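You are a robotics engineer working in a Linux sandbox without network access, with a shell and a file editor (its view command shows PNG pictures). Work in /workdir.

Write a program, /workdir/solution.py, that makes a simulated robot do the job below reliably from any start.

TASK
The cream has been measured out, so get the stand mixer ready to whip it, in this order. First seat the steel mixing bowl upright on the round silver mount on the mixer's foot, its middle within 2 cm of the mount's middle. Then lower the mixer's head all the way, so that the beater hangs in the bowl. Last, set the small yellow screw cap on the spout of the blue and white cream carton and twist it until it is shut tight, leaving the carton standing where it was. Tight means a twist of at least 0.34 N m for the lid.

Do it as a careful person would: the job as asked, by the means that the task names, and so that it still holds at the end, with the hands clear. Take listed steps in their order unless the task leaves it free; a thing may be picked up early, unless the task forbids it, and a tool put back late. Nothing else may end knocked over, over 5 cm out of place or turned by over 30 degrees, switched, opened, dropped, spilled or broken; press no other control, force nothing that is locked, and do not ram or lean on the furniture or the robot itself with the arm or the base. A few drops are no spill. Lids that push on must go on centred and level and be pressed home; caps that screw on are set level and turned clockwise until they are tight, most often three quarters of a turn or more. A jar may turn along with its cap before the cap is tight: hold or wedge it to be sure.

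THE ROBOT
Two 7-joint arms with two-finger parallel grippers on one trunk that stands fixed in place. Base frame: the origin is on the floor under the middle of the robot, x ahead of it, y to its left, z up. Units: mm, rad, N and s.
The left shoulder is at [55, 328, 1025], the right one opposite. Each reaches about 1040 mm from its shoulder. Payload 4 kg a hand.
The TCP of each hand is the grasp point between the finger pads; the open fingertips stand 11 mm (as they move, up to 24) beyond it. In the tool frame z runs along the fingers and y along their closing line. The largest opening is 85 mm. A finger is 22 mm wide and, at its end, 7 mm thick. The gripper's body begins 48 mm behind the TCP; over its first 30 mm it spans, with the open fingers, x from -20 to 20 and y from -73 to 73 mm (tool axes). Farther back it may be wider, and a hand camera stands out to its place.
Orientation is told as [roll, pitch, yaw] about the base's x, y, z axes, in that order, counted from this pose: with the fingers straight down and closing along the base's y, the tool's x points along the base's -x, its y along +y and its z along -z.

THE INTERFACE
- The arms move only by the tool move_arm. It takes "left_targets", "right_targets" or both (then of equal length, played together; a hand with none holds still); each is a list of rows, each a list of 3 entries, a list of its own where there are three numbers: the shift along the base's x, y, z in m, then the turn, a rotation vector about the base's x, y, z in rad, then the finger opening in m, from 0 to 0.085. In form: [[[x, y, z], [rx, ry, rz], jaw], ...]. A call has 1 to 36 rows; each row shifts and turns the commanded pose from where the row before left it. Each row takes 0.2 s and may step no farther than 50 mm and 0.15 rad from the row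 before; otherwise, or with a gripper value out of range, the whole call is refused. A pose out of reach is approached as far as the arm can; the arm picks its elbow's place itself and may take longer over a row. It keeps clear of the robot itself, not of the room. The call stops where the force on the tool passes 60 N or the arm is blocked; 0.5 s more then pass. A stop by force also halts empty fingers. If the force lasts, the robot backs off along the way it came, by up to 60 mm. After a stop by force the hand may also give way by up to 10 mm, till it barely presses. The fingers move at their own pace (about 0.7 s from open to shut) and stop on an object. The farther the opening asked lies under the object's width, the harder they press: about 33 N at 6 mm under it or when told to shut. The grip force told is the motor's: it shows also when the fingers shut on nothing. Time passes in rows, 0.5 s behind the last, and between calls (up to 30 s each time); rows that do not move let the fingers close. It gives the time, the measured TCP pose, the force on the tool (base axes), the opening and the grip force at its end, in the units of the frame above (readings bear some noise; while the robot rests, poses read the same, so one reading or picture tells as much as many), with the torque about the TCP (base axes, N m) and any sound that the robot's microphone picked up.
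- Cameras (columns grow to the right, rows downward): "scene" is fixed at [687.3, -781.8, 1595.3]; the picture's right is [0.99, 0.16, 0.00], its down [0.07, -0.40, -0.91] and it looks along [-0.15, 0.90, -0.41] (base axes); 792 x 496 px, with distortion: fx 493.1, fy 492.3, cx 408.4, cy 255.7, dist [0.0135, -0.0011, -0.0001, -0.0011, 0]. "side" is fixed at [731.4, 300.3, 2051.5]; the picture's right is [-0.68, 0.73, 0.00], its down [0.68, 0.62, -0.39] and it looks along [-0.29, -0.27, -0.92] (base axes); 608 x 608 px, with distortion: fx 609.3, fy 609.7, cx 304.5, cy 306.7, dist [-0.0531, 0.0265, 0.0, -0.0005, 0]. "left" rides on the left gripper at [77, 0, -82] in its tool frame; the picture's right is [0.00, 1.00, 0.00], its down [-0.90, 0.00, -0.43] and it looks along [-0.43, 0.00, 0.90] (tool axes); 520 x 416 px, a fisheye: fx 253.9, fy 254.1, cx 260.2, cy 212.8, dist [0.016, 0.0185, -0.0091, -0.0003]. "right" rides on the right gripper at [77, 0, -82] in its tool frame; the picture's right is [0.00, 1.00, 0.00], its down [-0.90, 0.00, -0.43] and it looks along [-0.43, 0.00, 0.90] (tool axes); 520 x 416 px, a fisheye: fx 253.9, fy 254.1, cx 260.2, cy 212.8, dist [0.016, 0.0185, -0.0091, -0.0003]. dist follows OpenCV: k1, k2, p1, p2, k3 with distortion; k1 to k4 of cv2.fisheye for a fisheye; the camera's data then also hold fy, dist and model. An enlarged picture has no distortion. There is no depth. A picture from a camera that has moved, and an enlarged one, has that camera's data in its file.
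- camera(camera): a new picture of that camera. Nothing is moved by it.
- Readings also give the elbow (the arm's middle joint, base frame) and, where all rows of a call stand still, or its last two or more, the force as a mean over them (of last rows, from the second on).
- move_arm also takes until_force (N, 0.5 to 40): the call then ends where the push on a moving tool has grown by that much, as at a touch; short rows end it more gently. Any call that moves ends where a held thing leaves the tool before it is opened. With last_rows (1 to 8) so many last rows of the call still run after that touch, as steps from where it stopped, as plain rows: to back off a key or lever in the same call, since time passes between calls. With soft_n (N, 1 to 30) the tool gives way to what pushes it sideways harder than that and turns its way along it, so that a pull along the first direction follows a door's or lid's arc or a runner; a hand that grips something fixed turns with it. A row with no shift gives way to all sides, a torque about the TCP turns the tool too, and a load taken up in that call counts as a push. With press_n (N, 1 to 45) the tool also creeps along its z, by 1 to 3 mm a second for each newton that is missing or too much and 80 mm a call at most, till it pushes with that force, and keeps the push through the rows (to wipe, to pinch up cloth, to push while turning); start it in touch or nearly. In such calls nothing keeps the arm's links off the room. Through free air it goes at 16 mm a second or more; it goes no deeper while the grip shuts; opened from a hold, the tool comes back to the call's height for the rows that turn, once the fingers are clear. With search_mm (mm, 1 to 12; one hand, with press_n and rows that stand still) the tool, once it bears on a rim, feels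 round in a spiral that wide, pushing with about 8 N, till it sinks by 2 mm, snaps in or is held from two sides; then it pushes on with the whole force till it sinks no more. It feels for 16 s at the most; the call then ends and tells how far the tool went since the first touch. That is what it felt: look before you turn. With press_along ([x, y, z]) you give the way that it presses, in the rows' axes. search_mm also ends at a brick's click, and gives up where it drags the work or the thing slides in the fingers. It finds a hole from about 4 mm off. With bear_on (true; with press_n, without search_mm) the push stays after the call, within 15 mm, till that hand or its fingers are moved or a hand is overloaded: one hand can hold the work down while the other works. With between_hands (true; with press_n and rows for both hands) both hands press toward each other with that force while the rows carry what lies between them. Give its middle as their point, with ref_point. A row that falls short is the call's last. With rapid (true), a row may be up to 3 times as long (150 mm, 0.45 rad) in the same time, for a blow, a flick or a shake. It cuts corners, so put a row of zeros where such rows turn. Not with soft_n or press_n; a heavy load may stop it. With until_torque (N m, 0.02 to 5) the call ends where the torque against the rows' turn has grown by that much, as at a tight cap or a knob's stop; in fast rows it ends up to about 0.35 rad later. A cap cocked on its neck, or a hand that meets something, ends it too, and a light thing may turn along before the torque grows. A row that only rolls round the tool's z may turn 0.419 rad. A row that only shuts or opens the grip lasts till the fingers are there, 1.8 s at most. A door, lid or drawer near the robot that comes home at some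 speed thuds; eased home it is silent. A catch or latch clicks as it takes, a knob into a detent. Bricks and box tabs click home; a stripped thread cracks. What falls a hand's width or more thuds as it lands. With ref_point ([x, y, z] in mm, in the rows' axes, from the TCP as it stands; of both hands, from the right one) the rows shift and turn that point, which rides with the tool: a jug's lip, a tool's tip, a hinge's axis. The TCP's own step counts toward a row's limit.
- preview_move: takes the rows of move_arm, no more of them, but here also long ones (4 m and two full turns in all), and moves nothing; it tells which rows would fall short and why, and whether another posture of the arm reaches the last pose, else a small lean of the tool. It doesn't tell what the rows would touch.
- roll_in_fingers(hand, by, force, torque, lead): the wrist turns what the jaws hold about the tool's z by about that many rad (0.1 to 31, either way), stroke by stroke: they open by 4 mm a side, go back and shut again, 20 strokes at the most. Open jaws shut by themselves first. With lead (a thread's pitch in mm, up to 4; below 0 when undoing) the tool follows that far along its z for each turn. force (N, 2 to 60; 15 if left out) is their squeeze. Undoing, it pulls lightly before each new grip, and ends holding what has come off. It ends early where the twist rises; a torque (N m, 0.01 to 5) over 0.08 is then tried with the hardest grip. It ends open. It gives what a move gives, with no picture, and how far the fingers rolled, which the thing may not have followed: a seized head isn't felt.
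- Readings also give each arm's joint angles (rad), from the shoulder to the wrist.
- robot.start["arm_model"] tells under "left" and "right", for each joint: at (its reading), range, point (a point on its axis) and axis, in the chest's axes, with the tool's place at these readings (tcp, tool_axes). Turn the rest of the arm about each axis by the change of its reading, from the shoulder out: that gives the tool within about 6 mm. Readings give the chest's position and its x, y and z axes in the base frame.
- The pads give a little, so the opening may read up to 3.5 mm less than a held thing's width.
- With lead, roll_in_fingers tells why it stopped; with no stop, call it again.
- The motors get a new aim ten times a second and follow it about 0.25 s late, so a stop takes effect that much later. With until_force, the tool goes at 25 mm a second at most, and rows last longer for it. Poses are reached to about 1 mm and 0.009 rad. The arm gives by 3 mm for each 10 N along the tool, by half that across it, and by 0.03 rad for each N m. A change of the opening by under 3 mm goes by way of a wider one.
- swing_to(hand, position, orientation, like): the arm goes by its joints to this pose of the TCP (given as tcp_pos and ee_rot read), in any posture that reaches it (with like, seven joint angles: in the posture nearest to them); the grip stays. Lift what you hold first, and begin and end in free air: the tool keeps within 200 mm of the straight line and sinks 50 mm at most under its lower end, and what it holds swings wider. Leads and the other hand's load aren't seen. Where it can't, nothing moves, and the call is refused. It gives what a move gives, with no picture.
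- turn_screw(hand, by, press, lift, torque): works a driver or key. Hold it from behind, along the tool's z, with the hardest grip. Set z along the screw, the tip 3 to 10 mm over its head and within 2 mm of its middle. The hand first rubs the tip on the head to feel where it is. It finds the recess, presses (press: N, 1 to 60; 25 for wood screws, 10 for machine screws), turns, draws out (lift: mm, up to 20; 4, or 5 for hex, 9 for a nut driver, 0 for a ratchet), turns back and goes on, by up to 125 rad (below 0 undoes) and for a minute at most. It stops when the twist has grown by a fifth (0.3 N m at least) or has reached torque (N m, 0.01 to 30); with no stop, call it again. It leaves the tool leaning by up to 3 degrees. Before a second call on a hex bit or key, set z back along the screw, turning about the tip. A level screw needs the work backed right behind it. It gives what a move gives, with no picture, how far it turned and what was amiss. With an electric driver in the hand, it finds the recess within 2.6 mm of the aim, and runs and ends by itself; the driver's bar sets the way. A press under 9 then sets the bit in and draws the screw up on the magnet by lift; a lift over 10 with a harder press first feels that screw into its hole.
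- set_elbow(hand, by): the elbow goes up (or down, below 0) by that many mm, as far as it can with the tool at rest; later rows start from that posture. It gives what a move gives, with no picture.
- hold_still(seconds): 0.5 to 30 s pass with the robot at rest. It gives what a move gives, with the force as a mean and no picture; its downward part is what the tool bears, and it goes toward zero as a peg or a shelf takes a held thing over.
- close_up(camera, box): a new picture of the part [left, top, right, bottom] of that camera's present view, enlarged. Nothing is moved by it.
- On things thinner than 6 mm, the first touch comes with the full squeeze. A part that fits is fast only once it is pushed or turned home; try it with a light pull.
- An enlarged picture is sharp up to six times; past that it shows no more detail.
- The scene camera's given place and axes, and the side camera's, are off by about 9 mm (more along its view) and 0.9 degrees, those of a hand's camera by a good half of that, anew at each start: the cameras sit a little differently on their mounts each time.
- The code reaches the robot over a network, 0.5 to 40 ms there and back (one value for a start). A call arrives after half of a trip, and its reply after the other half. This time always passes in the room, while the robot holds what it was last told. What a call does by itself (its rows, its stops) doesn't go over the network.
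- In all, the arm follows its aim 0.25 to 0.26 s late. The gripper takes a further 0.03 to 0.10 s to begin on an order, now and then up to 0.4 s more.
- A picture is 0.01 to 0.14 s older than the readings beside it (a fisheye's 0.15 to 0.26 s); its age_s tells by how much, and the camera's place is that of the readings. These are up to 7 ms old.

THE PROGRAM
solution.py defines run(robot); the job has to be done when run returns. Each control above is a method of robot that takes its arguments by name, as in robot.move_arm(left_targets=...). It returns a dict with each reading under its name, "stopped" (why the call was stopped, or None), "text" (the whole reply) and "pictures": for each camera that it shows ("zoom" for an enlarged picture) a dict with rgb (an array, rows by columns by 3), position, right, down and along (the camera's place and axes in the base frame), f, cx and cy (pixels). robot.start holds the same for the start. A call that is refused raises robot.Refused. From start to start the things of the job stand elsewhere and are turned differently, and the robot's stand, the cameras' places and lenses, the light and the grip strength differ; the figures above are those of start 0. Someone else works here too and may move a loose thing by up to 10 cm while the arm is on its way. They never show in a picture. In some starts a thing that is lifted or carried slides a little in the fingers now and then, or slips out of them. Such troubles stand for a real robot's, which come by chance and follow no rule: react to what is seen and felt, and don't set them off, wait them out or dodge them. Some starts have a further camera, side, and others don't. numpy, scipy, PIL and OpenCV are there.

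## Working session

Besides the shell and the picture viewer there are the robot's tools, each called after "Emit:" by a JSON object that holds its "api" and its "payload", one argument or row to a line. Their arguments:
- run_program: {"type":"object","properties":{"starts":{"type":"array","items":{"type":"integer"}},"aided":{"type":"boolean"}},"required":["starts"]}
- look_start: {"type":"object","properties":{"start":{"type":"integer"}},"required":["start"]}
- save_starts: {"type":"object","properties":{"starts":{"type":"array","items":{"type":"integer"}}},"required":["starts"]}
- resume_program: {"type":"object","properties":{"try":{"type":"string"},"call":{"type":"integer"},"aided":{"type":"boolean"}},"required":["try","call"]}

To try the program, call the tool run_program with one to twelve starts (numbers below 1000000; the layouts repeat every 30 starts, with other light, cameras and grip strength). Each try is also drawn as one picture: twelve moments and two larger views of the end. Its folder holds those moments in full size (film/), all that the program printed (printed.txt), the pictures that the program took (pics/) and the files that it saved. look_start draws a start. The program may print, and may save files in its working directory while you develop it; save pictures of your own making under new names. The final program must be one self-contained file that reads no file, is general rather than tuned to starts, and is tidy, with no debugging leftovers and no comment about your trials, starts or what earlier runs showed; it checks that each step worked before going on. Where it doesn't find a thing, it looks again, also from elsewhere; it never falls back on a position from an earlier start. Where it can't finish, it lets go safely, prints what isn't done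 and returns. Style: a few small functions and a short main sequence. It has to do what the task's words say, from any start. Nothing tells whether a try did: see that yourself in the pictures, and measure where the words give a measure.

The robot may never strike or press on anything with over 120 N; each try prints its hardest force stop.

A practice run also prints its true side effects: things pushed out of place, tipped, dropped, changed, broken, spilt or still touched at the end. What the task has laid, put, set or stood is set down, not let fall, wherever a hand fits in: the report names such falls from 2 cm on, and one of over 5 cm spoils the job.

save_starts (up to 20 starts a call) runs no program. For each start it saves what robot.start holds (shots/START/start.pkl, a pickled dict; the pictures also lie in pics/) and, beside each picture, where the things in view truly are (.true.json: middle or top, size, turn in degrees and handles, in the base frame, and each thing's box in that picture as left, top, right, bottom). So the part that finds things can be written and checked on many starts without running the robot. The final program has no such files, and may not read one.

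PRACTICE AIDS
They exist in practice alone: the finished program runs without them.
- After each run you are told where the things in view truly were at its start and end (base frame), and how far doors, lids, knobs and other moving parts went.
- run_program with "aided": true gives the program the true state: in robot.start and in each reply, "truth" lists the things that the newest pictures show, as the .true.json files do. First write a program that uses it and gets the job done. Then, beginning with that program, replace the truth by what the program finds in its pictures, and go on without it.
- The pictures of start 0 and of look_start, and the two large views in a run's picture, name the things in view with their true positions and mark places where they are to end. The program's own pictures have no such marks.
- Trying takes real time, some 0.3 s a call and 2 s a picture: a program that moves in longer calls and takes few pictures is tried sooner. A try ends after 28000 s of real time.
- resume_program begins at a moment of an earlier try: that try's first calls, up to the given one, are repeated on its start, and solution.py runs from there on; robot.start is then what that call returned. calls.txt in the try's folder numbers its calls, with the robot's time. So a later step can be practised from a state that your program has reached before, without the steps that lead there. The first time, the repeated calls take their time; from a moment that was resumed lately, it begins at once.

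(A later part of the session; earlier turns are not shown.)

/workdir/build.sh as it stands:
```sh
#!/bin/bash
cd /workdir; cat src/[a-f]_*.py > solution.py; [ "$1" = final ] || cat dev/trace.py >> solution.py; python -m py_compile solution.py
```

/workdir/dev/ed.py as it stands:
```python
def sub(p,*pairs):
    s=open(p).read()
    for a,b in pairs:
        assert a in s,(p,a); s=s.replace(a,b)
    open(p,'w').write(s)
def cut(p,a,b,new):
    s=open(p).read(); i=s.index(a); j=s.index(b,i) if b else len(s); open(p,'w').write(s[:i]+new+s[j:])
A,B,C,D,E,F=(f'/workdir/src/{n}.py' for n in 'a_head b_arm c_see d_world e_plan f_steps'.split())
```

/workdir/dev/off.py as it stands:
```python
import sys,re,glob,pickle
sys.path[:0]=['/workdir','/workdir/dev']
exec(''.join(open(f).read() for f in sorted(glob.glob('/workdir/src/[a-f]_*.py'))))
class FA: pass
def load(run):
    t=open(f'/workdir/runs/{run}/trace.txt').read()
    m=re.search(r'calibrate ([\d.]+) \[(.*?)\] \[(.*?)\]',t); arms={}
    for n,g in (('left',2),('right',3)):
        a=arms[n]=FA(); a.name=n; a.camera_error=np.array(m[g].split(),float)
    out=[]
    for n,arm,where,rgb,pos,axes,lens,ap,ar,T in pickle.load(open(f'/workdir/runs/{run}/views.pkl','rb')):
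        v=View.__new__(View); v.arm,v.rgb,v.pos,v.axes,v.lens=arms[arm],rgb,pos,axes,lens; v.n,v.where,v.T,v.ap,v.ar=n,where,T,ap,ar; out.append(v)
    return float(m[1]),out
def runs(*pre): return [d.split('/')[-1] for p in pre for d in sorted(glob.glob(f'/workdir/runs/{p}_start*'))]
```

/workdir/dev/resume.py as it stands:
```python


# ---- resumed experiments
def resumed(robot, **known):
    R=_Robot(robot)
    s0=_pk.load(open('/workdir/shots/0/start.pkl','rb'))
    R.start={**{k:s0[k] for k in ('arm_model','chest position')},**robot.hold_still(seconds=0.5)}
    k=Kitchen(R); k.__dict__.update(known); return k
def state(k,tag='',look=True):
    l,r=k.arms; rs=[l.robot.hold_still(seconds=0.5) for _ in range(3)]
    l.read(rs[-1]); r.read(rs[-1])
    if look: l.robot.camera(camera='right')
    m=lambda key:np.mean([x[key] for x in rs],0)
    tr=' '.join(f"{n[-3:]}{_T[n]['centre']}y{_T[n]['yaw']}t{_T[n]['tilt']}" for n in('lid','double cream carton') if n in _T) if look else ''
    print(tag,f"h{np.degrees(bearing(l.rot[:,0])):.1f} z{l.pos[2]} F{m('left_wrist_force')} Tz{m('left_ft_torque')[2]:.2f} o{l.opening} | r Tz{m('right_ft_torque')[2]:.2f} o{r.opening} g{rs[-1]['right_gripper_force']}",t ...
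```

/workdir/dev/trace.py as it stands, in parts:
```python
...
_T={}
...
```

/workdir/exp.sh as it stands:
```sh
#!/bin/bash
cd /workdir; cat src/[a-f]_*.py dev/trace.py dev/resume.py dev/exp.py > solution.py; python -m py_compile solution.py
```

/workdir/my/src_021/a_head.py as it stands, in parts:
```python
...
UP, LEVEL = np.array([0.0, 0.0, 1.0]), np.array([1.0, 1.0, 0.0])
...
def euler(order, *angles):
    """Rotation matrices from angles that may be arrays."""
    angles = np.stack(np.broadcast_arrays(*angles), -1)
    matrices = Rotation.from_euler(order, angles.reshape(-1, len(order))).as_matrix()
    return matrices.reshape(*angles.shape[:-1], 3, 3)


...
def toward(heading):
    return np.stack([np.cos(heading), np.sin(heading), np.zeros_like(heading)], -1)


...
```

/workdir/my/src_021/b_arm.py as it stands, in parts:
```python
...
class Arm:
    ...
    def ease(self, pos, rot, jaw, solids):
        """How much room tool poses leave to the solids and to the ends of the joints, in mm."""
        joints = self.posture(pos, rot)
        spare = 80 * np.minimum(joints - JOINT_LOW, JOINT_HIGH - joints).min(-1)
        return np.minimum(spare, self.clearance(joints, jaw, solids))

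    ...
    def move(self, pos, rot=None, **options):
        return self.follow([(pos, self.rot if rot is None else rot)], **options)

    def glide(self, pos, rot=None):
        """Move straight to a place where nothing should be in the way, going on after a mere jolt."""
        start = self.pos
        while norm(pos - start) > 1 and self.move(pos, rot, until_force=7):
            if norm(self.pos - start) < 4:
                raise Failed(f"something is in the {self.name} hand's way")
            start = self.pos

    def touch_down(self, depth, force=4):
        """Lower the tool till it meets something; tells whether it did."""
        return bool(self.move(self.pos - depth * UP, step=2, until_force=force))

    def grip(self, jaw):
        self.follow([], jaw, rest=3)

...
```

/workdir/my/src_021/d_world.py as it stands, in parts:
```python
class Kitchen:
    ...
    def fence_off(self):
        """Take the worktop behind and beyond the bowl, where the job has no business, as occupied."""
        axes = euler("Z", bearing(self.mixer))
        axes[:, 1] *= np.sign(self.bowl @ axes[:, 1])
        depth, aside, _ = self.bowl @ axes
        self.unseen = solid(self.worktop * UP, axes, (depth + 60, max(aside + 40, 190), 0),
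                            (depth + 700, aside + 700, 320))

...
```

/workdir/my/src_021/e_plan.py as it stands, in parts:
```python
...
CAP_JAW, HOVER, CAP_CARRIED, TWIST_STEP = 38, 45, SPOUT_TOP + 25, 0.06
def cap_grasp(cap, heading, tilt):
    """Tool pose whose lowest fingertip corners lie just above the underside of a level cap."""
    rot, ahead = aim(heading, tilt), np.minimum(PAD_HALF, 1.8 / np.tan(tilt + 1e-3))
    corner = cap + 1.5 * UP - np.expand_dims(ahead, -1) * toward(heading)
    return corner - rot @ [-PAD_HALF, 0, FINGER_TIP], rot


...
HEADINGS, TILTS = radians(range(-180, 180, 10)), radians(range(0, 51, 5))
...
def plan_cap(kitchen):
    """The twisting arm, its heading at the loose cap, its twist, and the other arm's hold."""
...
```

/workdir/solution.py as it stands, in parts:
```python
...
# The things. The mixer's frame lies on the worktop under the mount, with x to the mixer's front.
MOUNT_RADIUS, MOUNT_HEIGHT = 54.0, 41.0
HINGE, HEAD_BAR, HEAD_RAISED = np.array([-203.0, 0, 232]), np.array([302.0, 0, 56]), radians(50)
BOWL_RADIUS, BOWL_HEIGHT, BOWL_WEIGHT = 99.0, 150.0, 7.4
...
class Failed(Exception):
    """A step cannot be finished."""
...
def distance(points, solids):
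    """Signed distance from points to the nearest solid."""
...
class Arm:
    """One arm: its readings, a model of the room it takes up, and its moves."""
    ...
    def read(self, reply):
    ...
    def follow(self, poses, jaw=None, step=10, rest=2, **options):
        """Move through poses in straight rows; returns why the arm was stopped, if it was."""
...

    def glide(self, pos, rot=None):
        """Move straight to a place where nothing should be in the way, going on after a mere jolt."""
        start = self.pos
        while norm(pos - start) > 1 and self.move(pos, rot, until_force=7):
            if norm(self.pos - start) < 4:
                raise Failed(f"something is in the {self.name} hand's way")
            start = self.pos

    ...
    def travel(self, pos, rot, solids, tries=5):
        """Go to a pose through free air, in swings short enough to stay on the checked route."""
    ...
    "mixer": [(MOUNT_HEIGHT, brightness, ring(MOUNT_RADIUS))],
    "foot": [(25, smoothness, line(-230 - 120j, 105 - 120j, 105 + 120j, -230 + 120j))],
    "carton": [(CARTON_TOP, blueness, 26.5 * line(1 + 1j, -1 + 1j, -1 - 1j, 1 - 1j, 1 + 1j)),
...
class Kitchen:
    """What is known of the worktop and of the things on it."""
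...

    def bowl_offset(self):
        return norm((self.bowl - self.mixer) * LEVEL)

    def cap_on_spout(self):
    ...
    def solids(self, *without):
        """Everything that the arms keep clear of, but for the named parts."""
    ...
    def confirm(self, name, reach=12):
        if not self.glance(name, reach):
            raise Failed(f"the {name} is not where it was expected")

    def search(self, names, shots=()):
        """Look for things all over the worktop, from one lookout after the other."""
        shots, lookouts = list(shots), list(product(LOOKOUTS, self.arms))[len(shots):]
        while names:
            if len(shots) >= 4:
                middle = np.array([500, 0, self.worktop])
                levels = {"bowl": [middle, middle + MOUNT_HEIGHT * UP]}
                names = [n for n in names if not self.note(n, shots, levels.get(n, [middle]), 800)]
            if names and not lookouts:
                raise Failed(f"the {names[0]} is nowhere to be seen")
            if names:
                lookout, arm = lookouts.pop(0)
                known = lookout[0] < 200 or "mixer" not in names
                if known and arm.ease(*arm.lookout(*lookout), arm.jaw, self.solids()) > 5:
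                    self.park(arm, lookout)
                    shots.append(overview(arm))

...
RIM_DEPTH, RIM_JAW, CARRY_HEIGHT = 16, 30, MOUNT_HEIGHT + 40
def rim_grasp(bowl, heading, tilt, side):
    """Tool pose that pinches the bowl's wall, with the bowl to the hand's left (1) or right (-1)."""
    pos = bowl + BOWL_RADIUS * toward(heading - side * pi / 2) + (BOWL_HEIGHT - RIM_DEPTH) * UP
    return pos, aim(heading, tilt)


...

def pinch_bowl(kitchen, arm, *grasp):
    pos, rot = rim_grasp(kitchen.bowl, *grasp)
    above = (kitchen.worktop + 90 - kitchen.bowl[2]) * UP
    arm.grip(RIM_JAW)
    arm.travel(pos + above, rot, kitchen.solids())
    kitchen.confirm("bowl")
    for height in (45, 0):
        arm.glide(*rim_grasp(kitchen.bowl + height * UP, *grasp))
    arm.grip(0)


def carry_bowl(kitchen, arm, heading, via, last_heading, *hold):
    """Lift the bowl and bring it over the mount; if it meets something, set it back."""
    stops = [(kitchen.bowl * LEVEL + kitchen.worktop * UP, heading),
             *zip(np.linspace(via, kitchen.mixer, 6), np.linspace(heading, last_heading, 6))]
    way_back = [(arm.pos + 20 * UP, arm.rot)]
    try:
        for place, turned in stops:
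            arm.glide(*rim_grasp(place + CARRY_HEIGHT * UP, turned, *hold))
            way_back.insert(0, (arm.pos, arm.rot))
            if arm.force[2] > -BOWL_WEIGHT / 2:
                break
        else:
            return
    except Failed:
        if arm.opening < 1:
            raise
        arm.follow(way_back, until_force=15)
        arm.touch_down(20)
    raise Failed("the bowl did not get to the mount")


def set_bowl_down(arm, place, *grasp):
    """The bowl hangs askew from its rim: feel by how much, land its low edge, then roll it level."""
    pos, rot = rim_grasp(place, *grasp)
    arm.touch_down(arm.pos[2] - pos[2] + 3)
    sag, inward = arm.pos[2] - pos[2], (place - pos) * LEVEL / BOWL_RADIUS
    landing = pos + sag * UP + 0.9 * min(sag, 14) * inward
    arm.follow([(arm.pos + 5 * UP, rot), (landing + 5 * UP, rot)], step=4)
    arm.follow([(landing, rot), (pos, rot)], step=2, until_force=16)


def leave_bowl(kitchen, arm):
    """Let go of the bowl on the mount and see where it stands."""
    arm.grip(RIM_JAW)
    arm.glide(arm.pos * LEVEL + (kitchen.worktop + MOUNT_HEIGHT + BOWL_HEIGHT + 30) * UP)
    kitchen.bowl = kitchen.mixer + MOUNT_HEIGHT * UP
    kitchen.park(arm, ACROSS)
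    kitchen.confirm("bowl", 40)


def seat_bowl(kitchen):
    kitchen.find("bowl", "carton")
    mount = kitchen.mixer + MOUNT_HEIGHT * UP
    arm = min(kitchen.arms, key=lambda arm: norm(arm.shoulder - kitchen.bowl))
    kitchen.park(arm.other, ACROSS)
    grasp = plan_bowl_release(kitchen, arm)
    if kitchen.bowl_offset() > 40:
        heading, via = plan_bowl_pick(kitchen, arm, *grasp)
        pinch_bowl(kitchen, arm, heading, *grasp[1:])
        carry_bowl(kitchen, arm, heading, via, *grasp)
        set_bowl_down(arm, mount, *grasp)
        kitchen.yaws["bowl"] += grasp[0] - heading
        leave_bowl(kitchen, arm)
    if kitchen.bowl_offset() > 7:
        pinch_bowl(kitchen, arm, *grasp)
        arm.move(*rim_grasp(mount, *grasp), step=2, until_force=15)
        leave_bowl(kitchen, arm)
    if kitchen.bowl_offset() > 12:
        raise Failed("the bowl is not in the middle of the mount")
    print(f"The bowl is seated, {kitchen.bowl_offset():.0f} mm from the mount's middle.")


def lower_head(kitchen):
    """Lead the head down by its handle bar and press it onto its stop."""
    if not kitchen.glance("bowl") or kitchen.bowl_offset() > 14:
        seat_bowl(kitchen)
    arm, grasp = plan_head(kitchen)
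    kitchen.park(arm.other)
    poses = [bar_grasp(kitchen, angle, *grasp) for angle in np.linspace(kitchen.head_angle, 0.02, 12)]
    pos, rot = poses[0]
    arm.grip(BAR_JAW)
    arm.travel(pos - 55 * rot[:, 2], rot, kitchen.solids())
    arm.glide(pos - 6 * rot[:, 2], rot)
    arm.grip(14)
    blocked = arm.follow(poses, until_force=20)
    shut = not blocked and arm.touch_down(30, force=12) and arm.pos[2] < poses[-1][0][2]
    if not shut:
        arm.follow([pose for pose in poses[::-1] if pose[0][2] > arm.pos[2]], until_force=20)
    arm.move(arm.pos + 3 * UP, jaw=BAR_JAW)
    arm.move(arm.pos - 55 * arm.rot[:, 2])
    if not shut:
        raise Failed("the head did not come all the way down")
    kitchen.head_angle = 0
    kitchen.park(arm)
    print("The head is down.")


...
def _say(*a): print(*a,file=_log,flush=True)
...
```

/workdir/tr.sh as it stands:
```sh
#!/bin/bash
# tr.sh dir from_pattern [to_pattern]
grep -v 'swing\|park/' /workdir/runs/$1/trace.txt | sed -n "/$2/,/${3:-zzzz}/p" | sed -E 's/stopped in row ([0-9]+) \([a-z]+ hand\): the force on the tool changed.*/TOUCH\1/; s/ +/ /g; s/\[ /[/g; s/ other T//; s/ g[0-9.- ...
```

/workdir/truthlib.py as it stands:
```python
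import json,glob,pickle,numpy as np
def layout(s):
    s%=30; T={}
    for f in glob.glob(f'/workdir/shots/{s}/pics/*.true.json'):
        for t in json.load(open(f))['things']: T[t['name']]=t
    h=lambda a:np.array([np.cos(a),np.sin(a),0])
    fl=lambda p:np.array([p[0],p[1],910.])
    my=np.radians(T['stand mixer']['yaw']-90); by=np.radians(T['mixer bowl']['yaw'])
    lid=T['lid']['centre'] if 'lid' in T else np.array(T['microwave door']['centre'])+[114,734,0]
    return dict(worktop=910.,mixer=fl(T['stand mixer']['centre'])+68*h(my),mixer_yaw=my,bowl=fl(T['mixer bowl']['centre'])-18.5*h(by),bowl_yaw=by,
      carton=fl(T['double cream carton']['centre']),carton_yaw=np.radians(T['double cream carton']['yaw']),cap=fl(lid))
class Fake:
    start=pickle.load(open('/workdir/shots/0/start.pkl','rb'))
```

View /workdir/my/held.png

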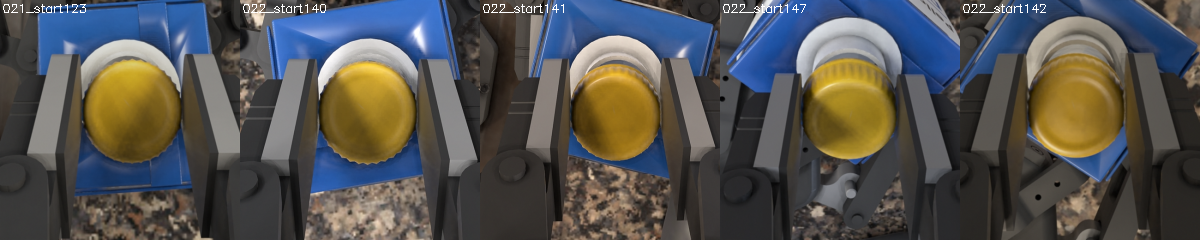

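```bash
cd /workdir && grep "calibrate\|plan_cap" runs/022_start140/trace.txt; W=140 ./tr.sh 022_start140 plan_cap carry_cap | sed -n 6,17p; W=140 ./tr.sh 021_start130 plan_cap FAILED | sed -n '1p;10,17p'
cat > dev/exp.py <<'E'


def run(robot):
    k=resumed(robot,worktop=910.7); arm=k.arms[1]; h=radians(20)
    def lid():
        arm.robot.camera(camera='right'); return np.array(_T['lid']['centre']),_T['lid']['tilt']
    for tilt,off in ((45,0),(45,-2),(45,-4),(45,3),(35,-2),(35,-4),(45,-6),(20,-4)):
        c=lid()[0]*LEVEL+910.7*UP; t=radians(tilt); pos,rot=cap_grasp(c+off*toward(h),h,t)
        arm.grip(CAP_JAW); arm.move(pos+16*UP,rot); arm.move(pos+13*UP,rot); arm.touch_down(22); arm.move(pos*LEVEL+(arm.pos[2]+3)*UP,rot); arm.grip(0); o=[float(arm.opening)]; z=arm.pos[2]
        try:
            for d in ([0,0,18],[-50,0,18],[0,0,18],[-50,0,18],[0,0,18],[0,0,18]): arm.glide(pos+d,rot); o.append(float(arm.opening))
            q=lid(); arm.touch_down(25,force=2); print(tilt,off,o,'lid',q[0]-c,q[1],'dz %.1f'%(arm.pos[2]-z))
        except Failed as e: print(tilt,off,o,e)
        arm.grip(CAP_JAW); arm.move(arm.pos+20*UP)
E
./exp.sh; grep -n "take_cap/travel/glide" runs/022_start140/trace.txt | cut -c1-80
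```

```text
   calibrate 910.7 [ 7.1  0.5  0.8  0.3 -1.9 -3.7] [-0.6  2.3  6.  -2.  -0.1 -1.1]
   plan_cap right 10.0 twist [35. 80. 60.] hold [-90.  82.] 60.0
#166 317.6 r take_cap/travel/glide [712. 189.8 981.5] F[0.5 -0.2 0.3] T[-0.03, 0.01, 0.02] o37.6
 see cap r 0.90 [718. 189.6 910.7] 0 
 see cap r 0.28 [719.2 190. 910.7] 0 
#169 320.6 r take_cap/glide [712.8 189.5 954. ] F[-0.4 0.1 0.3] T[0.02, 0.0, 0.0] o37.6
 see cap r 0.88 [719.2 190. 910.7] 0 
 see cap r 0.26 [719.6 189.6 910.7] 0 
#172 322.8 r take_cap [713. 188.4 950.9] F[-0.7 0.7 -0.7] T[0.0, 0.0, -0.02] o37.6
#173 325.8 r take_cap/touch_down [712.8 187.8 935. ] F[0.2 0.1 1.3] T[0.02, -0.04, 0.0] o37.6 TOUCH12
#174 326.9 r take_cap [712.7 187.7 937.9] F[-0.8 0.1 0.1] T[0.03, 0.01, 0.02] o37.6
#175 328.5 r take_cap/grip [712.7 187.7 938. ] F[-0.6 0. -0.1] T[0.0, 0.01, -0.04] o26.5
#176 331.2 r take_cap/glide [712.8 188.9 981.6] F[-0.1 -0.1 -0.9] T[0.01, 0.01, -0.01] o26.5
#177 336.9 r carry_cap/glide [622.7 193.2 1053. ] F[0.4 -0.5 -0.3] T[0.0, 0.0, 0.0] o26.5
 plan_cap right 20.0 twist [35. 100. 80.] hold [-90. 82.] 60.0
 see cap r 0.88 [721.6 190. 910. ] 0 err[1.6 0. ] true z915.0 yaw90.0 tilt0
 see cap r 0.30 [721.6 189.6 910. ] 0 err[1.6 -0.4] true z915.0 yaw90.0 tilt0
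#120 243.3 r take_cap [715.3 187.2 949.9] F[-0.9 -1.2 0. ] T[0.01, 0.02, 0.01] o38.3
#121 246.3 r take_cap/touch_down [715.9 187.8 934.8] F[0.2 -0.2 1.2] T[0.04, 0.04, -0.01] o38.3 TOUCH12
#122 247.4 r take_cap [714.9 186.6 938.1] F[-0.6 -0.7 -0.3] T[-0.02, -0.02, 0.01] o38.3
#123 248.8 r take_cap/grip [714.9 186.6 938.1] F[0.9 0.1 0. ] T[0.01, -0.01, 0.02] o27.3
#124 251.4 r take_cap/glide [716. 186.9 981.4] F[0.3 0.6 0.7] T[-0.01, 0.03, 0.0] o0.2 stopped in row 7 (right hand): the held thing left th
!! FAILED something has slipped out of the right hand
142:#166 317.6 r take_cap/travel/glide [712.  189.8 981.5] F[ 0.5 -0.2  0.3] T[-
```

Emit:
{"api": "resume_program", "payload": {
  "try": "022_start140",
  "call": 169,
  "aided": true
}}

```text
start 140: the program ran to its end; ended at 546 s after 134 calls; force stops 0; side effects: none; picture: runs/023_start140/film.png
truly, at the start (base frame, mm): mixer bowl middle [498.0, -294.0, 985.0], turned 90.0 degrees; stand mixer middle [688.0, -30.0, 1022.0], turned -90.0 degrees; stand mixer head middle [784.0, -30.0, 1272.0], turned to 50.0 degrees (shut 0.0, open 50.0); double cream carton middle [543.0, 242.0, 976.0], turned 177.0 degrees; microwave door middle [606.0, -544.0, 1061.0], turned to 0.0 degrees (shut 0.0, open 100.0); stand mixer beater middle [614.0, -30.0, 1234.0], turned to 0.0 degrees (shut 0.0, open 180.0); lid middle [720.0, 190.0, 915.0], turned 90.0 degrees
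truly, at the end (base frame, mm): mixer bowl middle [607.0, -19.0, 1026.0], turned 125.0 degrees; stand mixer middle [688.0, -30.0, 1022.0], turned -90.0 degrees; stand mixer head middle [699.0, -30.0, 1196.0], turned to -0.0 degrees (shut 0.0, open 50.0); double cream carton middle [543.0, 242.0, 976.0], turned 177.0 degrees; lid middle [681.0, 193.0, 915.0], turned 89.0 degrees; stand mixer beater middle [618.0, -30.0, 1041.0], turned to 0.0 degrees (shut 0.0, open 180.0); stand mixer cord middle [965.0, 114.0, 941.0]; stand mixer plug middle [1033.0, 160.0, 1080.0], turned -90.0 degrees; stand mixer speed dial middle [773.0, -103.0, 1198.0], turned to 0.0 degrees (shut 0.0, open 120.0)
truly, parts that move: stand mixer head turns from 0 (shut) to 50 (open) degrees: 50 at the start, -0 to 50 on the way, -0 at the end; microwave door turns from 0 (shut) to 100 (open) degrees: 0 at the start, 0 to 0 on the way, 0 at the end; stand mixer beater turns from 0 (shut) to 180 (open) degrees: 0 at the start, 0 to 0 on the way, 0 at the end; microwave time dial turns from 0 (shut) to 330 (open) degrees: -0 at the start, -0 to -0 on the way, -0 at the end; microwave turntable turns from 0 (shut) to 90 (open) degrees: 0 at the start, 0 to 0 on the way, 0 at the end; microwave stop button slides from 0 (shut) to 2 (open) mm: -0 at the start, -0 to -0 on the way, -0 at the end; microwave start button slides from 0 (shut) to 2 (open) mm: -0 at the start, -0 to -0 on the way, -0 at the end; stand mixer speed dial turns from 0 (shut) to 120 (open) degrees: 0 at the start, 0 to 0 on the way, 0 at the end
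45 0 [27.2, 27.2, 27.2, 27.2, 27.2, 27.2, 27.2] lid [ 1.   0.  22.3] 0 dz 0.1
45 -2 [27.3, 27.3, 27.3, 27.3, 27.3, 27.3, 27.3] lid [ 0.   1.  22.3] 0 dz -0.3
45 -4 [26.8, 26.8, 26.8, 26.8, 26.8, 26.8, 26.8] lid [ 0.  -1.  22.3] 0 dz 0.0
45 3 [27.2, 27.2, 27.2, 27.2, 27.2, 27.2, 27.2] lid [ 1.   0.  22.3] 0 dz -0.3
35 -2 [27.0, 27.0, 27.0, 27.0, 27.0, 27.0, 27.0] lid [ 1.   0.  22.3] 0 dz -0.1
35 -4 [27.0, 27.0, 27.0, 27.0, 27.0, 27.0, 27.0] lid [ 0.   0.  22.3] 0 dz 0.3
45 -6 [26.7, 26.7, 26.7, 26.7, 26.7, 26.7, 26.7] lid [-1.   0.  22.3] 0 dz 0.1
20 -4 [27.2, 27.2, 27.2, 27.2, 27.2, 27.2, 27.2] lid [-42.    1.   22.3] 4 dz 1.9
```

```bash
cd /workdir && python - <<'E'
exec(open('dev/ed.py').read())
sub(A,("MOUNT_RADIUS, MOUNT_HEIGHT = 54.0, 41.0","MOUNT_RADIUS, MOUNT_HEIGHT, FOOT_HEIGHT = 54.0, 41.0, 25.0"))
sub(C,('"foot": [(25,','"foot": [(FOOT_HEIGHT,'))
sub(D,('''    def bowl_offset(self):
        return norm((self.bowl - self.mixer) * LEVEL)
''','''    def seat(self):
        """The bowl's place on the mount. Its handle shifts its middle a little off its axis."""
        return self.mixer + MOUNT_HEIGHT * UP - 4 * toward(self.yaws["bowl"])

    def bowl_offset(self):
        return norm((self.bowl - self.seat()) * LEVEL)
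'''),
('levels = {"bowl": [middle, middle + MOUNT_HEIGHT * UP]}','levels = {"bowl": middle + np.outer((0, FOOT_HEIGHT, MOUNT_HEIGHT), UP)}'))
cut(F,'def pinch_bowl','def set_bowl_down','''def pinch_bowl(kitchen, arm, *grasp):
    pos, rot = rim_grasp(kitchen.bowl, *grasp)
    above = (kitchen.worktop + 90 - kitchen.bowl[2]) * UP
    arm.grip(RIM_JAW)
    arm.travel(pos + above, rot, kitchen.solids())
    hidden_by_beater = kitchen.bowl_offset() < BOWL_RADIUS
    if not hidden_by_beater:
        kitchen.confirm("bowl")
    for height in (45, 0):
        arm.glide(*rim_grasp(kitchen.bowl + height * UP, *grasp))
    arm.grip(0)
    if arm.opening < 2:
        raise Failed("the bowl's rim is not between the fingers")


def carry_bowl(kitchen, arm, heading, via, last_heading, *hold):
    """Lift the bowl and bring it over the mount; if it meets something, set it back."""
    stops = [(kitchen.bowl * LEVEL + kitchen.worktop * UP, heading),
             *zip(np.linspace(via, kitchen.mixer, 6), np.linspace(heading, last_heading, 6))]
    way_back = []
    try:
        arm.glide(arm.pos + 40 * UP, force=2 * BOWL_WEIGHT)
        for place, turned in stops:
            arm.glide(*rim_grasp(place + CARRY_HEIGHT * UP, turned, *hold))
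            way_back.insert(0, (arm.pos, arm.rot))
            if arm.force[2] > -BOWL_WEIGHT / 2:
                raise Failed("the bowl does not hang from the hand")
    except Failed:
        if arm.opening > 2:
            arm.follow(way_back, until_force=15)
            set_bowl_down(arm, kitchen.bowl, heading, *hold)
        raise


''')
sub(B,("def glide(self, pos, rot=None):","def glide(self, pos, rot=None, force=7):"),("until_force=7):","until_force=force):"))
sub(F,("    mount = kitchen.mixer + MOUNT_HEIGHT * UP\n",""),
('''        set_bowl_down(arm, mount, *grasp)
        kitchen.yaws["bowl"] += grasp[0] - heading
''','''        kitchen.yaws["bowl"] += grasp[0] - heading
        set_bowl_down(arm, kitchen.seat(), *grasp)
'''),("rim_grasp(mount, *grasp)","rim_grasp(kitchen.seat(), *grasp)"),("    kitchen.bowl = kitchen.mixer + MOUNT_HEIGHT * UP\n","    kitchen.bowl = kitchen.seat()\n"),
("kitchen.bowl_offset() > 7:","kitchen.bowl_offset() > 8:"),("kitchen.bowl_offset() > 12:","kitchen.bowl_offset() > 11:"),("kitchen.bowl_offset() > 14:","kitchen.bowl_offset() > 13:"),
("mm from the mount's middle.","mm from its place on the mount."))
E
cat > dev/trouble.py <<'E'


# ---- injected troubles
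import zlib as _z
def _inject(robot):
    rng=np.random.default_rng(_z.crc32(robot.start['pictures']['scene']['rgb'][::40,::40].tobytes())+SALT)
    todo={k for k in KINDS}
    if 'move2' in todo: todo.add(rng.choice(['cap','carton']))
    find=Kitchen.find
    def _find(k,*names):
        find(k,*names); w=_sys._getframe(1).f_code.co_name
        for n in names:
            if n in todo and (n=='bowl' or w!='seat_bowl'):
                todo.discard(n); p0=getattr(k,n); r={'bowl':100,'carton':45,'cap':20}[n]
                for _ in range(300):
                    p=p0+rng.uniform(40,100)*toward(rng.uniform(0,7))
                    if distance(p+30*UP,k.solids('worktop',n,*{'bowl':['handle','unseen'],'carton':['spout'],'cap':[]}[n]))>r+10 and (n=='cap' or norm(p-k.cap)>r+25) and (n!='bowl' or p[0]<p0[0]+5) and p[0]<max(p0[0],760):
                        setattr(k,n,p); print('INJECT belief',n,(p-p0)[:2]); _say('INJECT',n); break
    Kitchen.find=_find
    glide=Arm.glide; left={'carry_bowl':rng.uniform(*BOWL_AT),'carry_cap':rng.uniform(20,150)}
    def _glide(a,pos,rot=None,**k):
        f=_sys._getframe(1); w=f.f_code.co_name
        if w in todo:
            stop=None
            for t in np.linspace(0,1,30):
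                q=a.pos+t*(pos-a.pos)
                if w=='carry_cap': hit=t*norm(pos-a.pos)>left[w]
                else:
                    L=f.f_locals; hit='place' in L and norm((L['place']+q-pos-L['kitchen'].mixer)[:2])<left[w]
                if hit: stop=q; break
            if w=='carry_cap': left[w]-=norm(pos-a.pos)
            if stop is not None:
                todo.discard(w); glide(a,stop,rot); a.grip(a.opening+14); a.move(a.pos+(25*UP if w=='carry_bowl' else 0)); a.grip(0); a.robot.camera(camera='scene'); a.robot.camera(camera=a.name)
                t=_T.get('mixer bowl' if w=='carry_bowl' else 'lid'); print('INJECT drop',w,round(left[w]),t['centre'],'tilt',t['tilt']); _say('INJECT',w)
                raise Failed('injected slip')
        return glide(a,pos,rot,**k)
    Arm.glide=_glide
_run2=run
def run(robot): _inject(robot); _run2(robot)
E
cat > inj.sh <<'E'
#!/bin/bash
# inj.sh "KINDS=...;BOWL_AT=(lo,hi);SALT=0"
cd /workdir; ./build.sh; echo "BOWL_AT=(20,260);SALT=0;$1" >> solution.py; cat dev/trouble.py >> solution.py; python -m py_compile solution.py
E
chmod +x inj.sh; ./inj.sh "KINDS=['carry_bowl','move2'];BOWL_AT=(40,200)"
```

```text
(no output)
```

Emit:
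{"api": "run_program", "payload": {
  "starts": [150,155,158,166,178,169],
  "aided": true
}}

```text
start 150: the program ran to its end; ended at 730 s after 432 calls; force stops 0; side effects: none; picture: runs/024_start150/film.png
truly, at the start (base frame, mm): mixer bowl middle [515.0, -223.0, 985.0], turned 90.0 degrees; stand mixer middle [688.0, 20.0, 1022.0], turned -90.0 degrees; stand mixer head middle [784.0, 20.0, 1272.0], turned to 50.0 degrees (shut 0.0, open 50.0); double cream carton middle [599.0, 285.0, 976.0], turned 67.0 degrees; microwave door middle [606.0, -494.0, 1061.0], turned to 0.0 degrees (shut 0.0, open 100.0); stand mixer beater middle [614.0, 20.0, 1234.0], turned to 0.0 degrees (shut 0.0, open 180.0); lid middle [720.0, 240.0, 915.0], turned 90.0 degrees
truly, at the end (base frame, mm): mixer bowl middle [612.0, 32.0, 1026.0], turned 108.0 degrees; stand mixer middle [688.0, 20.0, 1022.0], turned -90.0 degrees; stand mixer head middle [699.0, 20.0, 1196.0], turned to -0.0 degrees (shut 0.0, open 50.0); double cream carton middle [600.0, 284.0, 976.0], turned 67.0 degrees; microwave door middle [606.0, -494.0, 1061.0], turned to 0.0 degrees (shut 0.0, open 100.0)
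truly, parts that move: stand mixer head turns from 0 (shut) to 50 (open) degrees: 50 at the start, -0 to 50 on the way, -0 at the end; microwave door turns from 0 (shut) to 100 (open) degrees: 0 at the start, 0 to 0 on the way, 0 at the end; stand mixer beater turns from 0 (shut) to 180 (open) degrees: 0 at the start, 0 to 0 on the way, 0 at the end; microwave turntable turns from 0 (shut) to 90 (open) degrees: 0 at the start, 0 to 0 on the way, 0 at the end; microwave time dial turns from 0 (shut) to 330 (open) degrees: -0 at the start, -0 to -0 on the way, -0 at the end; microwave stop button slides from 0 (shut) to 2 (open) mm: -0 at the start, -0 to -0 on the way, -0 at the end; stand mixer speed dial turns from 0 (shut) to 120 (open) degrees: 0 at the start, 0 to 0 on the way, 0 at the end; microwave start button slides from 0 (shut) to 2 (open) mm: -0 at the start, -0 to -0 on the way, -0 at the end
INJECT drop carry_bowl 53 [588.0, -23.0, 1026.0] tilt 8
Trouble: injected slip
The bowl is seated, 4 mm from its place on the mount.
The head is down.
INJECT belief carton [-81.9  20.8]
Trouble: something is in the left hand's way
The cap is tight: 0.47 N m after 265 degrees.

start 155: the program ran to its end; ended at 687 s after 411 calls; force stops 0; side effects: none; picture: runs/024_start155/film.png
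truly, at the start (base frame, mm): mixer bowl middle [448.0, -242.0, 985.0], turned 90.0 degrees; stand mixer middle [653.0, 46.0, 1022.0], turned -80.0 degrees; stand mixer head middle [747.0, 63.0, 1272.0], turned to 49.9 degrees (shut 0.0, open 50.0); double cream carton middle [509.0, 266.0, 976.0], turned 133.0 degrees; microwave door middle [556.0, -494.0, 1061.0], turned to 0.0 degrees (shut 0.0, open 100.0); lid middle [670.0, 240.0, 915.0], turned 90.0 degrees; stand mixer beater middle [580.0, 33.0, 1234.0], turned to 0.0 degrees (shut 0.0, open 180.0); microwave turntable middle [737.0, -502.0, 958.0], turned to 0.0 degrees (shut 0.0, open 90.0); microwave time dial middle [531.0, -738.0, 1067.0], turned to -0.0 degrees (shut 0.0, open 330.0); microwave stop button middle [540.0, -716.0, 959.0], slid to -0.0 (shut 0.0, open 2.0)
truly, at the end (base frame, mm): mixer bowl middle [572.0, 28.0, 1026.0], turned 179.0 degrees; stand mixer middle [653.0, 46.0, 1022.0], turned -80.0 degrees; stand mixer head middle [664.0, 48.0, 1196.0], turned to -0.0 degrees (shut 0.0, open 50.0); double cream carton middle [509.0, 265.0, 976.0], turned 143.0 degrees; microwave door middle [556.0, -494.0, 1061.0], turned to 0.0 degrees (shut 0.0, open 100.0); microwave time dial middle [531.0, -738.0, 1067.0], turned to -0.0 degrees (shut 0.0, open 330.0)
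truly, parts that move: stand mixer head turns from 0 (shut) to 50 (open) degrees: 49.9 at the start, -0 to 49.9 on the way, -0 at the end; microwave door turns from 0 (shut) to 100 (open) degrees: 0 at the start, 0 to 0 on the way, 0 at the end; stand mixer beater turns from 0 (shut) to 180 (open) degrees: 0 at the start, 0 to 0 on the way, 0 at the end; microwave turntable turns from 0 (shut) to 90 (open) degrees: 0 at the start, 0 to 0 on the way, 0 at the end; microwave time dial turns from 0 (shut) to 330 (open) degrees: -0 at the start, -0 to -0 on the way, -0 at the end; microwave stop button slides from 0 (shut) to 2 (open) mm: -0 at the start, -0 to -0 on the way, -0 at the end; microwave start button slides from 0 (shut) to 2 (open) mm: -0 at the start, -0 to -0 on the way, -0 at the end; stand mixer speed dial turns from 0 (shut) to 120 (open) degrees: 0 at the start, 0 to 0 on the way, 0 at the end
INJECT drop carry_bowl 133 [540.0, -109.0, 1011.0] tilt 33
Trouble: something has slipped out of the right hand
The bowl is seated, 7 mm from its place on the mount.
The head is down.
INJECT belief cap [41.8 18.8]
Trouble: the cap is not where it was expected
The cap is tight: 0.51 N m after 258 degrees.

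start 158: the program ran to its end; ended at 670 s after 419 calls; force stops 0; side effects: none; picture: runs/024_start158/film.png
truly, at the start (base frame, mm): mixer bowl middle [549.0, -232.0, 985.0], turned 90.0 degrees; stand mixer middle [764.0, 70.0, 1022.0], turned -88.0 degrees; stand mixer head middle [860.0, 74.0, 1272.0], turned to 49.9 degrees (shut 0.0, open 50.0); double cream carton middle [679.0, 280.0, 976.0], turned -12.0 degrees; microwave door middle [656.0, -494.0, 1061.0], turned to 0.0 degrees (shut 0.0, open 100.0); stand mixer beater middle [690.0, 67.0, 1234.0], turned to 0.0 degrees (shut 0.0, open 180.0)
truly, at the end (base frame, mm): mixer bowl middle [686.0, 76.0, 1026.0], turned 131.0 degrees; stand mixer middle [764.0, 70.0, 1022.0], turned -88.0 degrees; stand mixer head middle [775.0, 71.0, 1196.0], turned to -0.0 degrees (shut 0.0, open 50.0); double cream carton middle [679.0, 280.0, 976.0], turned -1.0 degrees
truly, parts that move: stand mixer head turns from 0 (shut) to 50 (open) degrees: 49.9 at the start, -0 to 49.9 on the way, -0 at the end; microwave door turns from 0 (shut) to 100 (open) degrees: 0 at the start, 0 to 0 on the way, 0 at the end; stand mixer beater turns from 0 (shut) to 180 (open) degrees: 0 at the start, 0 to 0 on the way, 0 at the end; microwave turntable turns from 0 (shut) to 90 (open) degrees: 0 at the start, 0 to 0 on the way, 0 at the end; microwave time dial turns from 0 (shut) to 330 (open) degrees: -0 at the start, -0 to -0 on the way, -0 at the end; microwave stop button slides from 0 (shut) to 2 (open) mm: -0 at the start, -0 to -0 on the way, -0 at the end; microwave start button slides from 0 (shut) to 2 (open) mm: -0 at the start, -0 to -0 on the way, -0 at the end; stand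 mixer speed dial turns from 0 (shut) to 120 (open) degrees: 0 at the start, 0 to 0 on the way, 0 at the end
INJECT drop carry_bowl 49 [674.0, 7.0, 1025.0] tilt 6
Trouble: injected slip
The bowl is seated, 3 mm from its place on the mount.
The head is down.
INJECT belief cap [-48.5 -18.7]
Trouble: there is no room to screw on the cap
The cap is tight: 0.47 N m after 258 degrees.

start 166: the program ran to its end; ended at 654 s after 407 calls; force stops 0; side effects: none; picture: runs/024_start166/film.png
truly, at the start (base frame, mm): mixer bowl middle [449.0, -290.0, 985.0], turned 90.0 degrees; stand mixer middle [738.0, -76.0, 1022.0], turned -17.0 degrees; stand mixer head middle [766.0, 16.0, 1272.0], turned to 49.9 degrees (shut 0.0, open 50.0); double cream carton middle [561.0, 223.0, 976.0], turned -111.0 degrees; microwave door middle [556.0, -544.0, 1061.0], turned to 0.0 degrees (shut 0.0, open 100.0); lid middle [670.0, 190.0, 915.0], turned 90.0 degrees; stand mixer beater middle [716.0, -147.0, 1234.0], turned to 0.0 degrees (shut 0.0, open 180.0)
truly, at the end (base frame, mm): mixer bowl middle [735.0, -130.0, 1026.0], turned 43.0 degrees; stand mixer middle [738.0, -76.0, 1022.0], turned -17.0 degrees; stand mixer head middle [741.0, -66.0, 1196.0], turned to -0.0 degrees (shut 0.0, open 50.0); double cream carton middle [561.0, 223.0, 976.0], turned -109.0 degrees; microwave door middle [556.0, -544.0, 1061.0], turned to 0.0 degrees (shut 0.0, open 100.0)
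truly, parts that move: stand mixer head turns from 0 (shut) to 50 (open) degrees: 49.9 at the start, -0 to 49.9 on the way, -0 at the end; microwave door turns from 0 (shut) to 100 (open) degrees: 0 at the start, 0 to 0 on the way, 0 at the end; stand mixer beater turns from 0 (shut) to 180 (open) degrees: 0 at the start, 0 to 0 on the way, 0 at the end; microwave turntable turns from 0 (shut) to 90 (open) degrees: 0 at the start, 0 to 0 on the way, 0 at the end; tap spout turns from 0 (shut) to 60 (open) degrees: 0 at the start, 0 to 0 on the way, 0 at the end; microwave time dial turns from 0 (shut) to 330 (open) degrees: -0 at the start, -0 to -0 on the way, -0 at the end; tap lever turns from 0 (shut) to 40 (open) degrees: -0 at the start, -0 to -0 on the way, -0 at the end
INJECT drop carry_bowl 99 [628.0, -155.0, 1020.0] tilt 0
Trouble: injected slip
Trouble: the bowl is not where it was expected
The bowl is seated, 4 mm from its place on the mount.
The head is down.
INJECT belief cap [61.7 36.5]
Trouble: the cap is not where it was expected
The cap is tight: 0.50 N m after 265 degrees.

start 178: the program ran to its end; ended at 341 s after 224 calls; force stops 0; side effects: mixer bowl tipped; picture: runs/024_start178/film.png
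truly, at the start (base frame, mm): mixer bowl middle [465.0, -223.0, 985.0], turned 90.0 degrees; stand mixer middle [710.0, -33.0, 1022.0], turned 0.0 degrees; stand mixer head middle [710.0, 63.0, 1272.0], turned to 49.9 degrees (shut 0.0, open 50.0); double cream carton middle [463.0, 266.0, 976.0], turned -130.0 degrees; microwave door middle [556.0, -494.0, 1061.0], turned to 0.0 degrees (shut 0.0, open 100.0); lid middle [670.0, 240.0, 915.0], turned 90.0 degrees; stand mixer beater middle [710.0, -107.0, 1234.0], turned to 0.0 degrees (shut 0.0, open 180.0); microwave turntable middle [737.0, -502.0, 958.0], turned to 0.0 degrees (shut 0.0, open 90.0); microwave time dial middle [531.0, -738.0, 1067.0], turned to -0.0 degrees (shut 0.0, open 330.0); microwave stop button middle [540.0, -716.0, 959.0], slid to -0.0 (shut 0.0, open 2.0)
truly, at the end (base frame, mm): mixer bowl middle [530.0, -127.0, 994.0], turned 82.0 degrees; stand mixer middle [710.0, -33.0, 1022.0], turned 0.0 degrees; stand mixer head middle [710.0, 63.0, 1272.0], turned to 49.9 degrees (shut 0.0, open 50.0); double cream carton middle [463.0, 266.0, 976.0], turned -130.0 degrees; microwave door middle [556.0, -494.0, 1061.0], turned to 0.0 degrees (shut 0.0, open 100.0); microwave time dial middle [531.0, -738.0, 1067.0], turned to -0.0 degrees (shut 0.0, open 330.0)
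truly, parts that move: stand mixer head turns from 0 (shut) to 50 (open) degrees: 49.9 at the start, 49.9 to 49.9 on the way, 49.9 at the end; microwave door turns from 0 (shut) to 100 (open) degrees: 0 at the start, 0 to 0 on the way, 0 at the end; stand mixer beater turns from 0 (shut) to 180 (open) degrees: 0 at the start, 0 to 0 on the way, 0 at the end; microwave turntable turns from 0 (shut) to 90 (open) degrees: 0 at the start, 0 to 0 on the way, 0 at the end; microwave time dial turns from 0 (shut) to 330 (open) degrees: -0 at the start, -0 to -0 on the way, -0 at the end; microwave stop button slides from 0 (shut) to 2 (open) mm: -0 at the start, -0 to -0 on the way, -0 at the end; microwave start button slides from 0 (shut) to 2 (open) mm: -0 at the start, -0 to -0 on the way, -0 at the end
INJECT drop carry_bowl 121 [530.0, -127.0, 994.0] tilt 44
Trouble: injected slip
Trouble: the bowl is not where it was expected
Trouble: the bowl is not where it was expected
Trouble: the bowl is not where it was expected
Not done: seating the bowl, lowering the head, capping the carton, clearing the hands

start 169: the program ran to its end; ended at 503 s after 326 calls; force stops 0; side effects: mixer bowl tipped; spilled 97 ml or g; something was spilt; picture: runs/024_start169/film.png
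truly, at the start (base frame, mm): mixer bowl middle [515.0, -273.0, 985.0], turned 90.0 degrees; stand mixer middle [688.0, -30.0, 1022.0], turned -90.0 degrees; stand mixer head middle [784.0, -30.0, 1272.0], turned to 50.0 degrees (shut 0.0, open 50.0); double cream carton middle [617.0, 192.0, 976.0], turned -138.0 degrees; microwave door middle [606.0, -544.0, 1061.0], turned to 0.0 degrees (shut 0.0, open 100.0); stand mixer beater middle [614.0, -30.0, 1234.0], turned to 0.0 degrees (shut 0.0, open 180.0); lid middle [720.0, 190.0, 915.0], turned 90.0 degrees
truly, at the end (base frame, mm): mixer bowl middle [447.0, -128.0, 979.0], turned 168.0 degrees; stand mixer middle [688.0, -30.0, 1022.0], turned -90.0 degrees; stand mixer head middle [784.0, -30.0, 1272.0], turned to 50.0 degrees (shut 0.0, open 50.0); double cream carton middle [617.0, 192.0, 976.0], turned -138.0 degrees; microwave door middle [606.0, -544.0, 1061.0], turned to 0.0 degrees (shut 0.0, open 100.0)
truly, parts that move: stand mixer head turns from 0 (shut) to 50 (open) degrees: 50 at the start, 50 to 50 on the way, 50 at the end; microwave door turns from 0 (shut) to 100 (open) degrees: 0 at the start, 0 to 0 on the way, 0 at the end; stand mixer beater turns from 0 (shut) to 180 (open) degrees: 0 at the start, 0 to 0 on the way, 0 at the end; stand mixer speed dial turns from 0 (shut) to 120 (open) degrees: 0 at the start, 0 to 0 on the way, 0 at the end; microwave turntable turns from 0 (shut) to 90 (open) degrees: 0 at the start, 0 to 0 on the way, 0 at the end; microwave time dial turns from 0 (shut) to 330 (open) degrees: -0 at the start, -0 to -0 on the way, -0 at the end; microwave stop button slides from 0 (shut) to 2 (open) mm: -0 at the start, -0 to -0 on the way, -0 at the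 end; microwave start button slides from 0 (shut) to 2 (open) mm: -0 at the start, -0 to -0 on the way, -0 at the end
INJECT drop carry_bowl 124 [448.0, -137.0, 981.0] tilt 43
Trouble: injected slip
Trouble: the bowl is nowhere to be seen
Trouble: the bowl is nowhere to be seen
Trouble: the bowl is nowhere to be seen
Not done: seating the bowl, lowering the head, capping the carton, clearing the hands
```

```bash
cd /workdir && cat > my/p1.py <<'E'
exec(open('/workdir/dev/off.py').read())
from truthlib import *
np.set_printoptions(precision=0,suppress=True)
n=bad=0
for s in range(int(sys.argv[1]),30,2):
    L=layout(s); rng=np.random.default_rng(s); ax=euler('Z',L['bowl_yaw']-pi/2)
    k=Kitchen(Fake); k.__dict__.update(L); k.yaws={n:L[n+'_yaw'] for n in('mixer','bowl','carton')}; k.fence_off(); k.yaws['bowl']=radians(130); k.bowl=k.seat(); k.head_angle=0
    for _ in range(8):
        p=L['cap']+rng.uniform(0,.8)*(L['carton']-L['cap'])+rng.normal(0,45,3)*LEVEL; w=(p-L['cap'])@ax+[720,240,0]
        if distance(p+10*UP,k.solids('worktop'))<14 or w[1]>335 or w[0]<410: continue
        k.cap=p; n+=1
        try: plan_cap(k)
        except Failed as e:
            bad+=1; pos,rot=cap_grasp(p,*np.meshgrid(HEADINGS,radians(range(0,66,5))))
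            E=[a.ease(pos,rot,CAP_JAW,k.solids('worktop')).max(1) for a in k.arms]
            print(s,p[:2],'carton',L['carton'][:2],'d',round(float(distance(p+10*UP,k.solids('worktop')))),[(round(e.max()),5*int(e.argmax())) for e in E])
print(n,bad)
E
export OMP_NUM_THREADS=1 OPENBLAS_NUM_THREADS=1; time (python my/p1.py 0 > my/o0 & python my/p1.py 1 > my/o1; wait); cat my/o0 my/o1
```

```text
0 [652. 292.] carton [599. 285.] d 18 [(0, 20), (-20, 0)]
4 [797. 105.] carton [781. 233.] d 18 [(-4, 25), (-14, 45)]
4 [828. 197.] carton [781. 233.] d 19 [(-20, 10), (-20, 25)]
6 [712. 184.] carton [657. 221.] d 36 [(-2, 5), (-20, 0)]
6 [716. 198.] carton [657. 221.] d 35 [(-7, 5), (-20, 0)]
8 [698. 225.] carton [679. 280.] d 21 [(-4, 5), (-18, 55)]
8 [824. 216.] carton [679. 280.] d 22 [(9, 65), (-20, 55)]
8 [816. 211.] carton [679. 280.] d 17 [(5, 65), (-18, 55)]
24 [863. 147.] carton [825. 208.] d 32 [(-4, 45), (-9, 50)]
90 9
7 [733. 164.] carton [802. 227.] d 63 [(41, 65), (41, 65)]
7 [735. 156.] carton [802. 227.] d 68 [(42, 35), (42, 35)]
7 [765.  98.] carton [802. 227.] d 56 [(26, 65), (18, 65)]
23 [767. 212.] carton [707. 234.] d 34 [(-10, 5), (-20, 0)]
23 [792. 229.] carton [707. 234.] d 49 [(0, 10), (-20, 0)]
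23 [748. 195.] carton [707. 234.] d 26 [(-13, 0), (-17, 65)]
23 [755. 181.] carton [707. 234.] d 39 [(-7, 20), (-9, 65)]
25 [762. 237.] carton [713. 249.] d 21 [(-17, 5), (-20, 0)]
92 8
real	2m26.202s
user	4m34.325s
sys	0m6.790s
```

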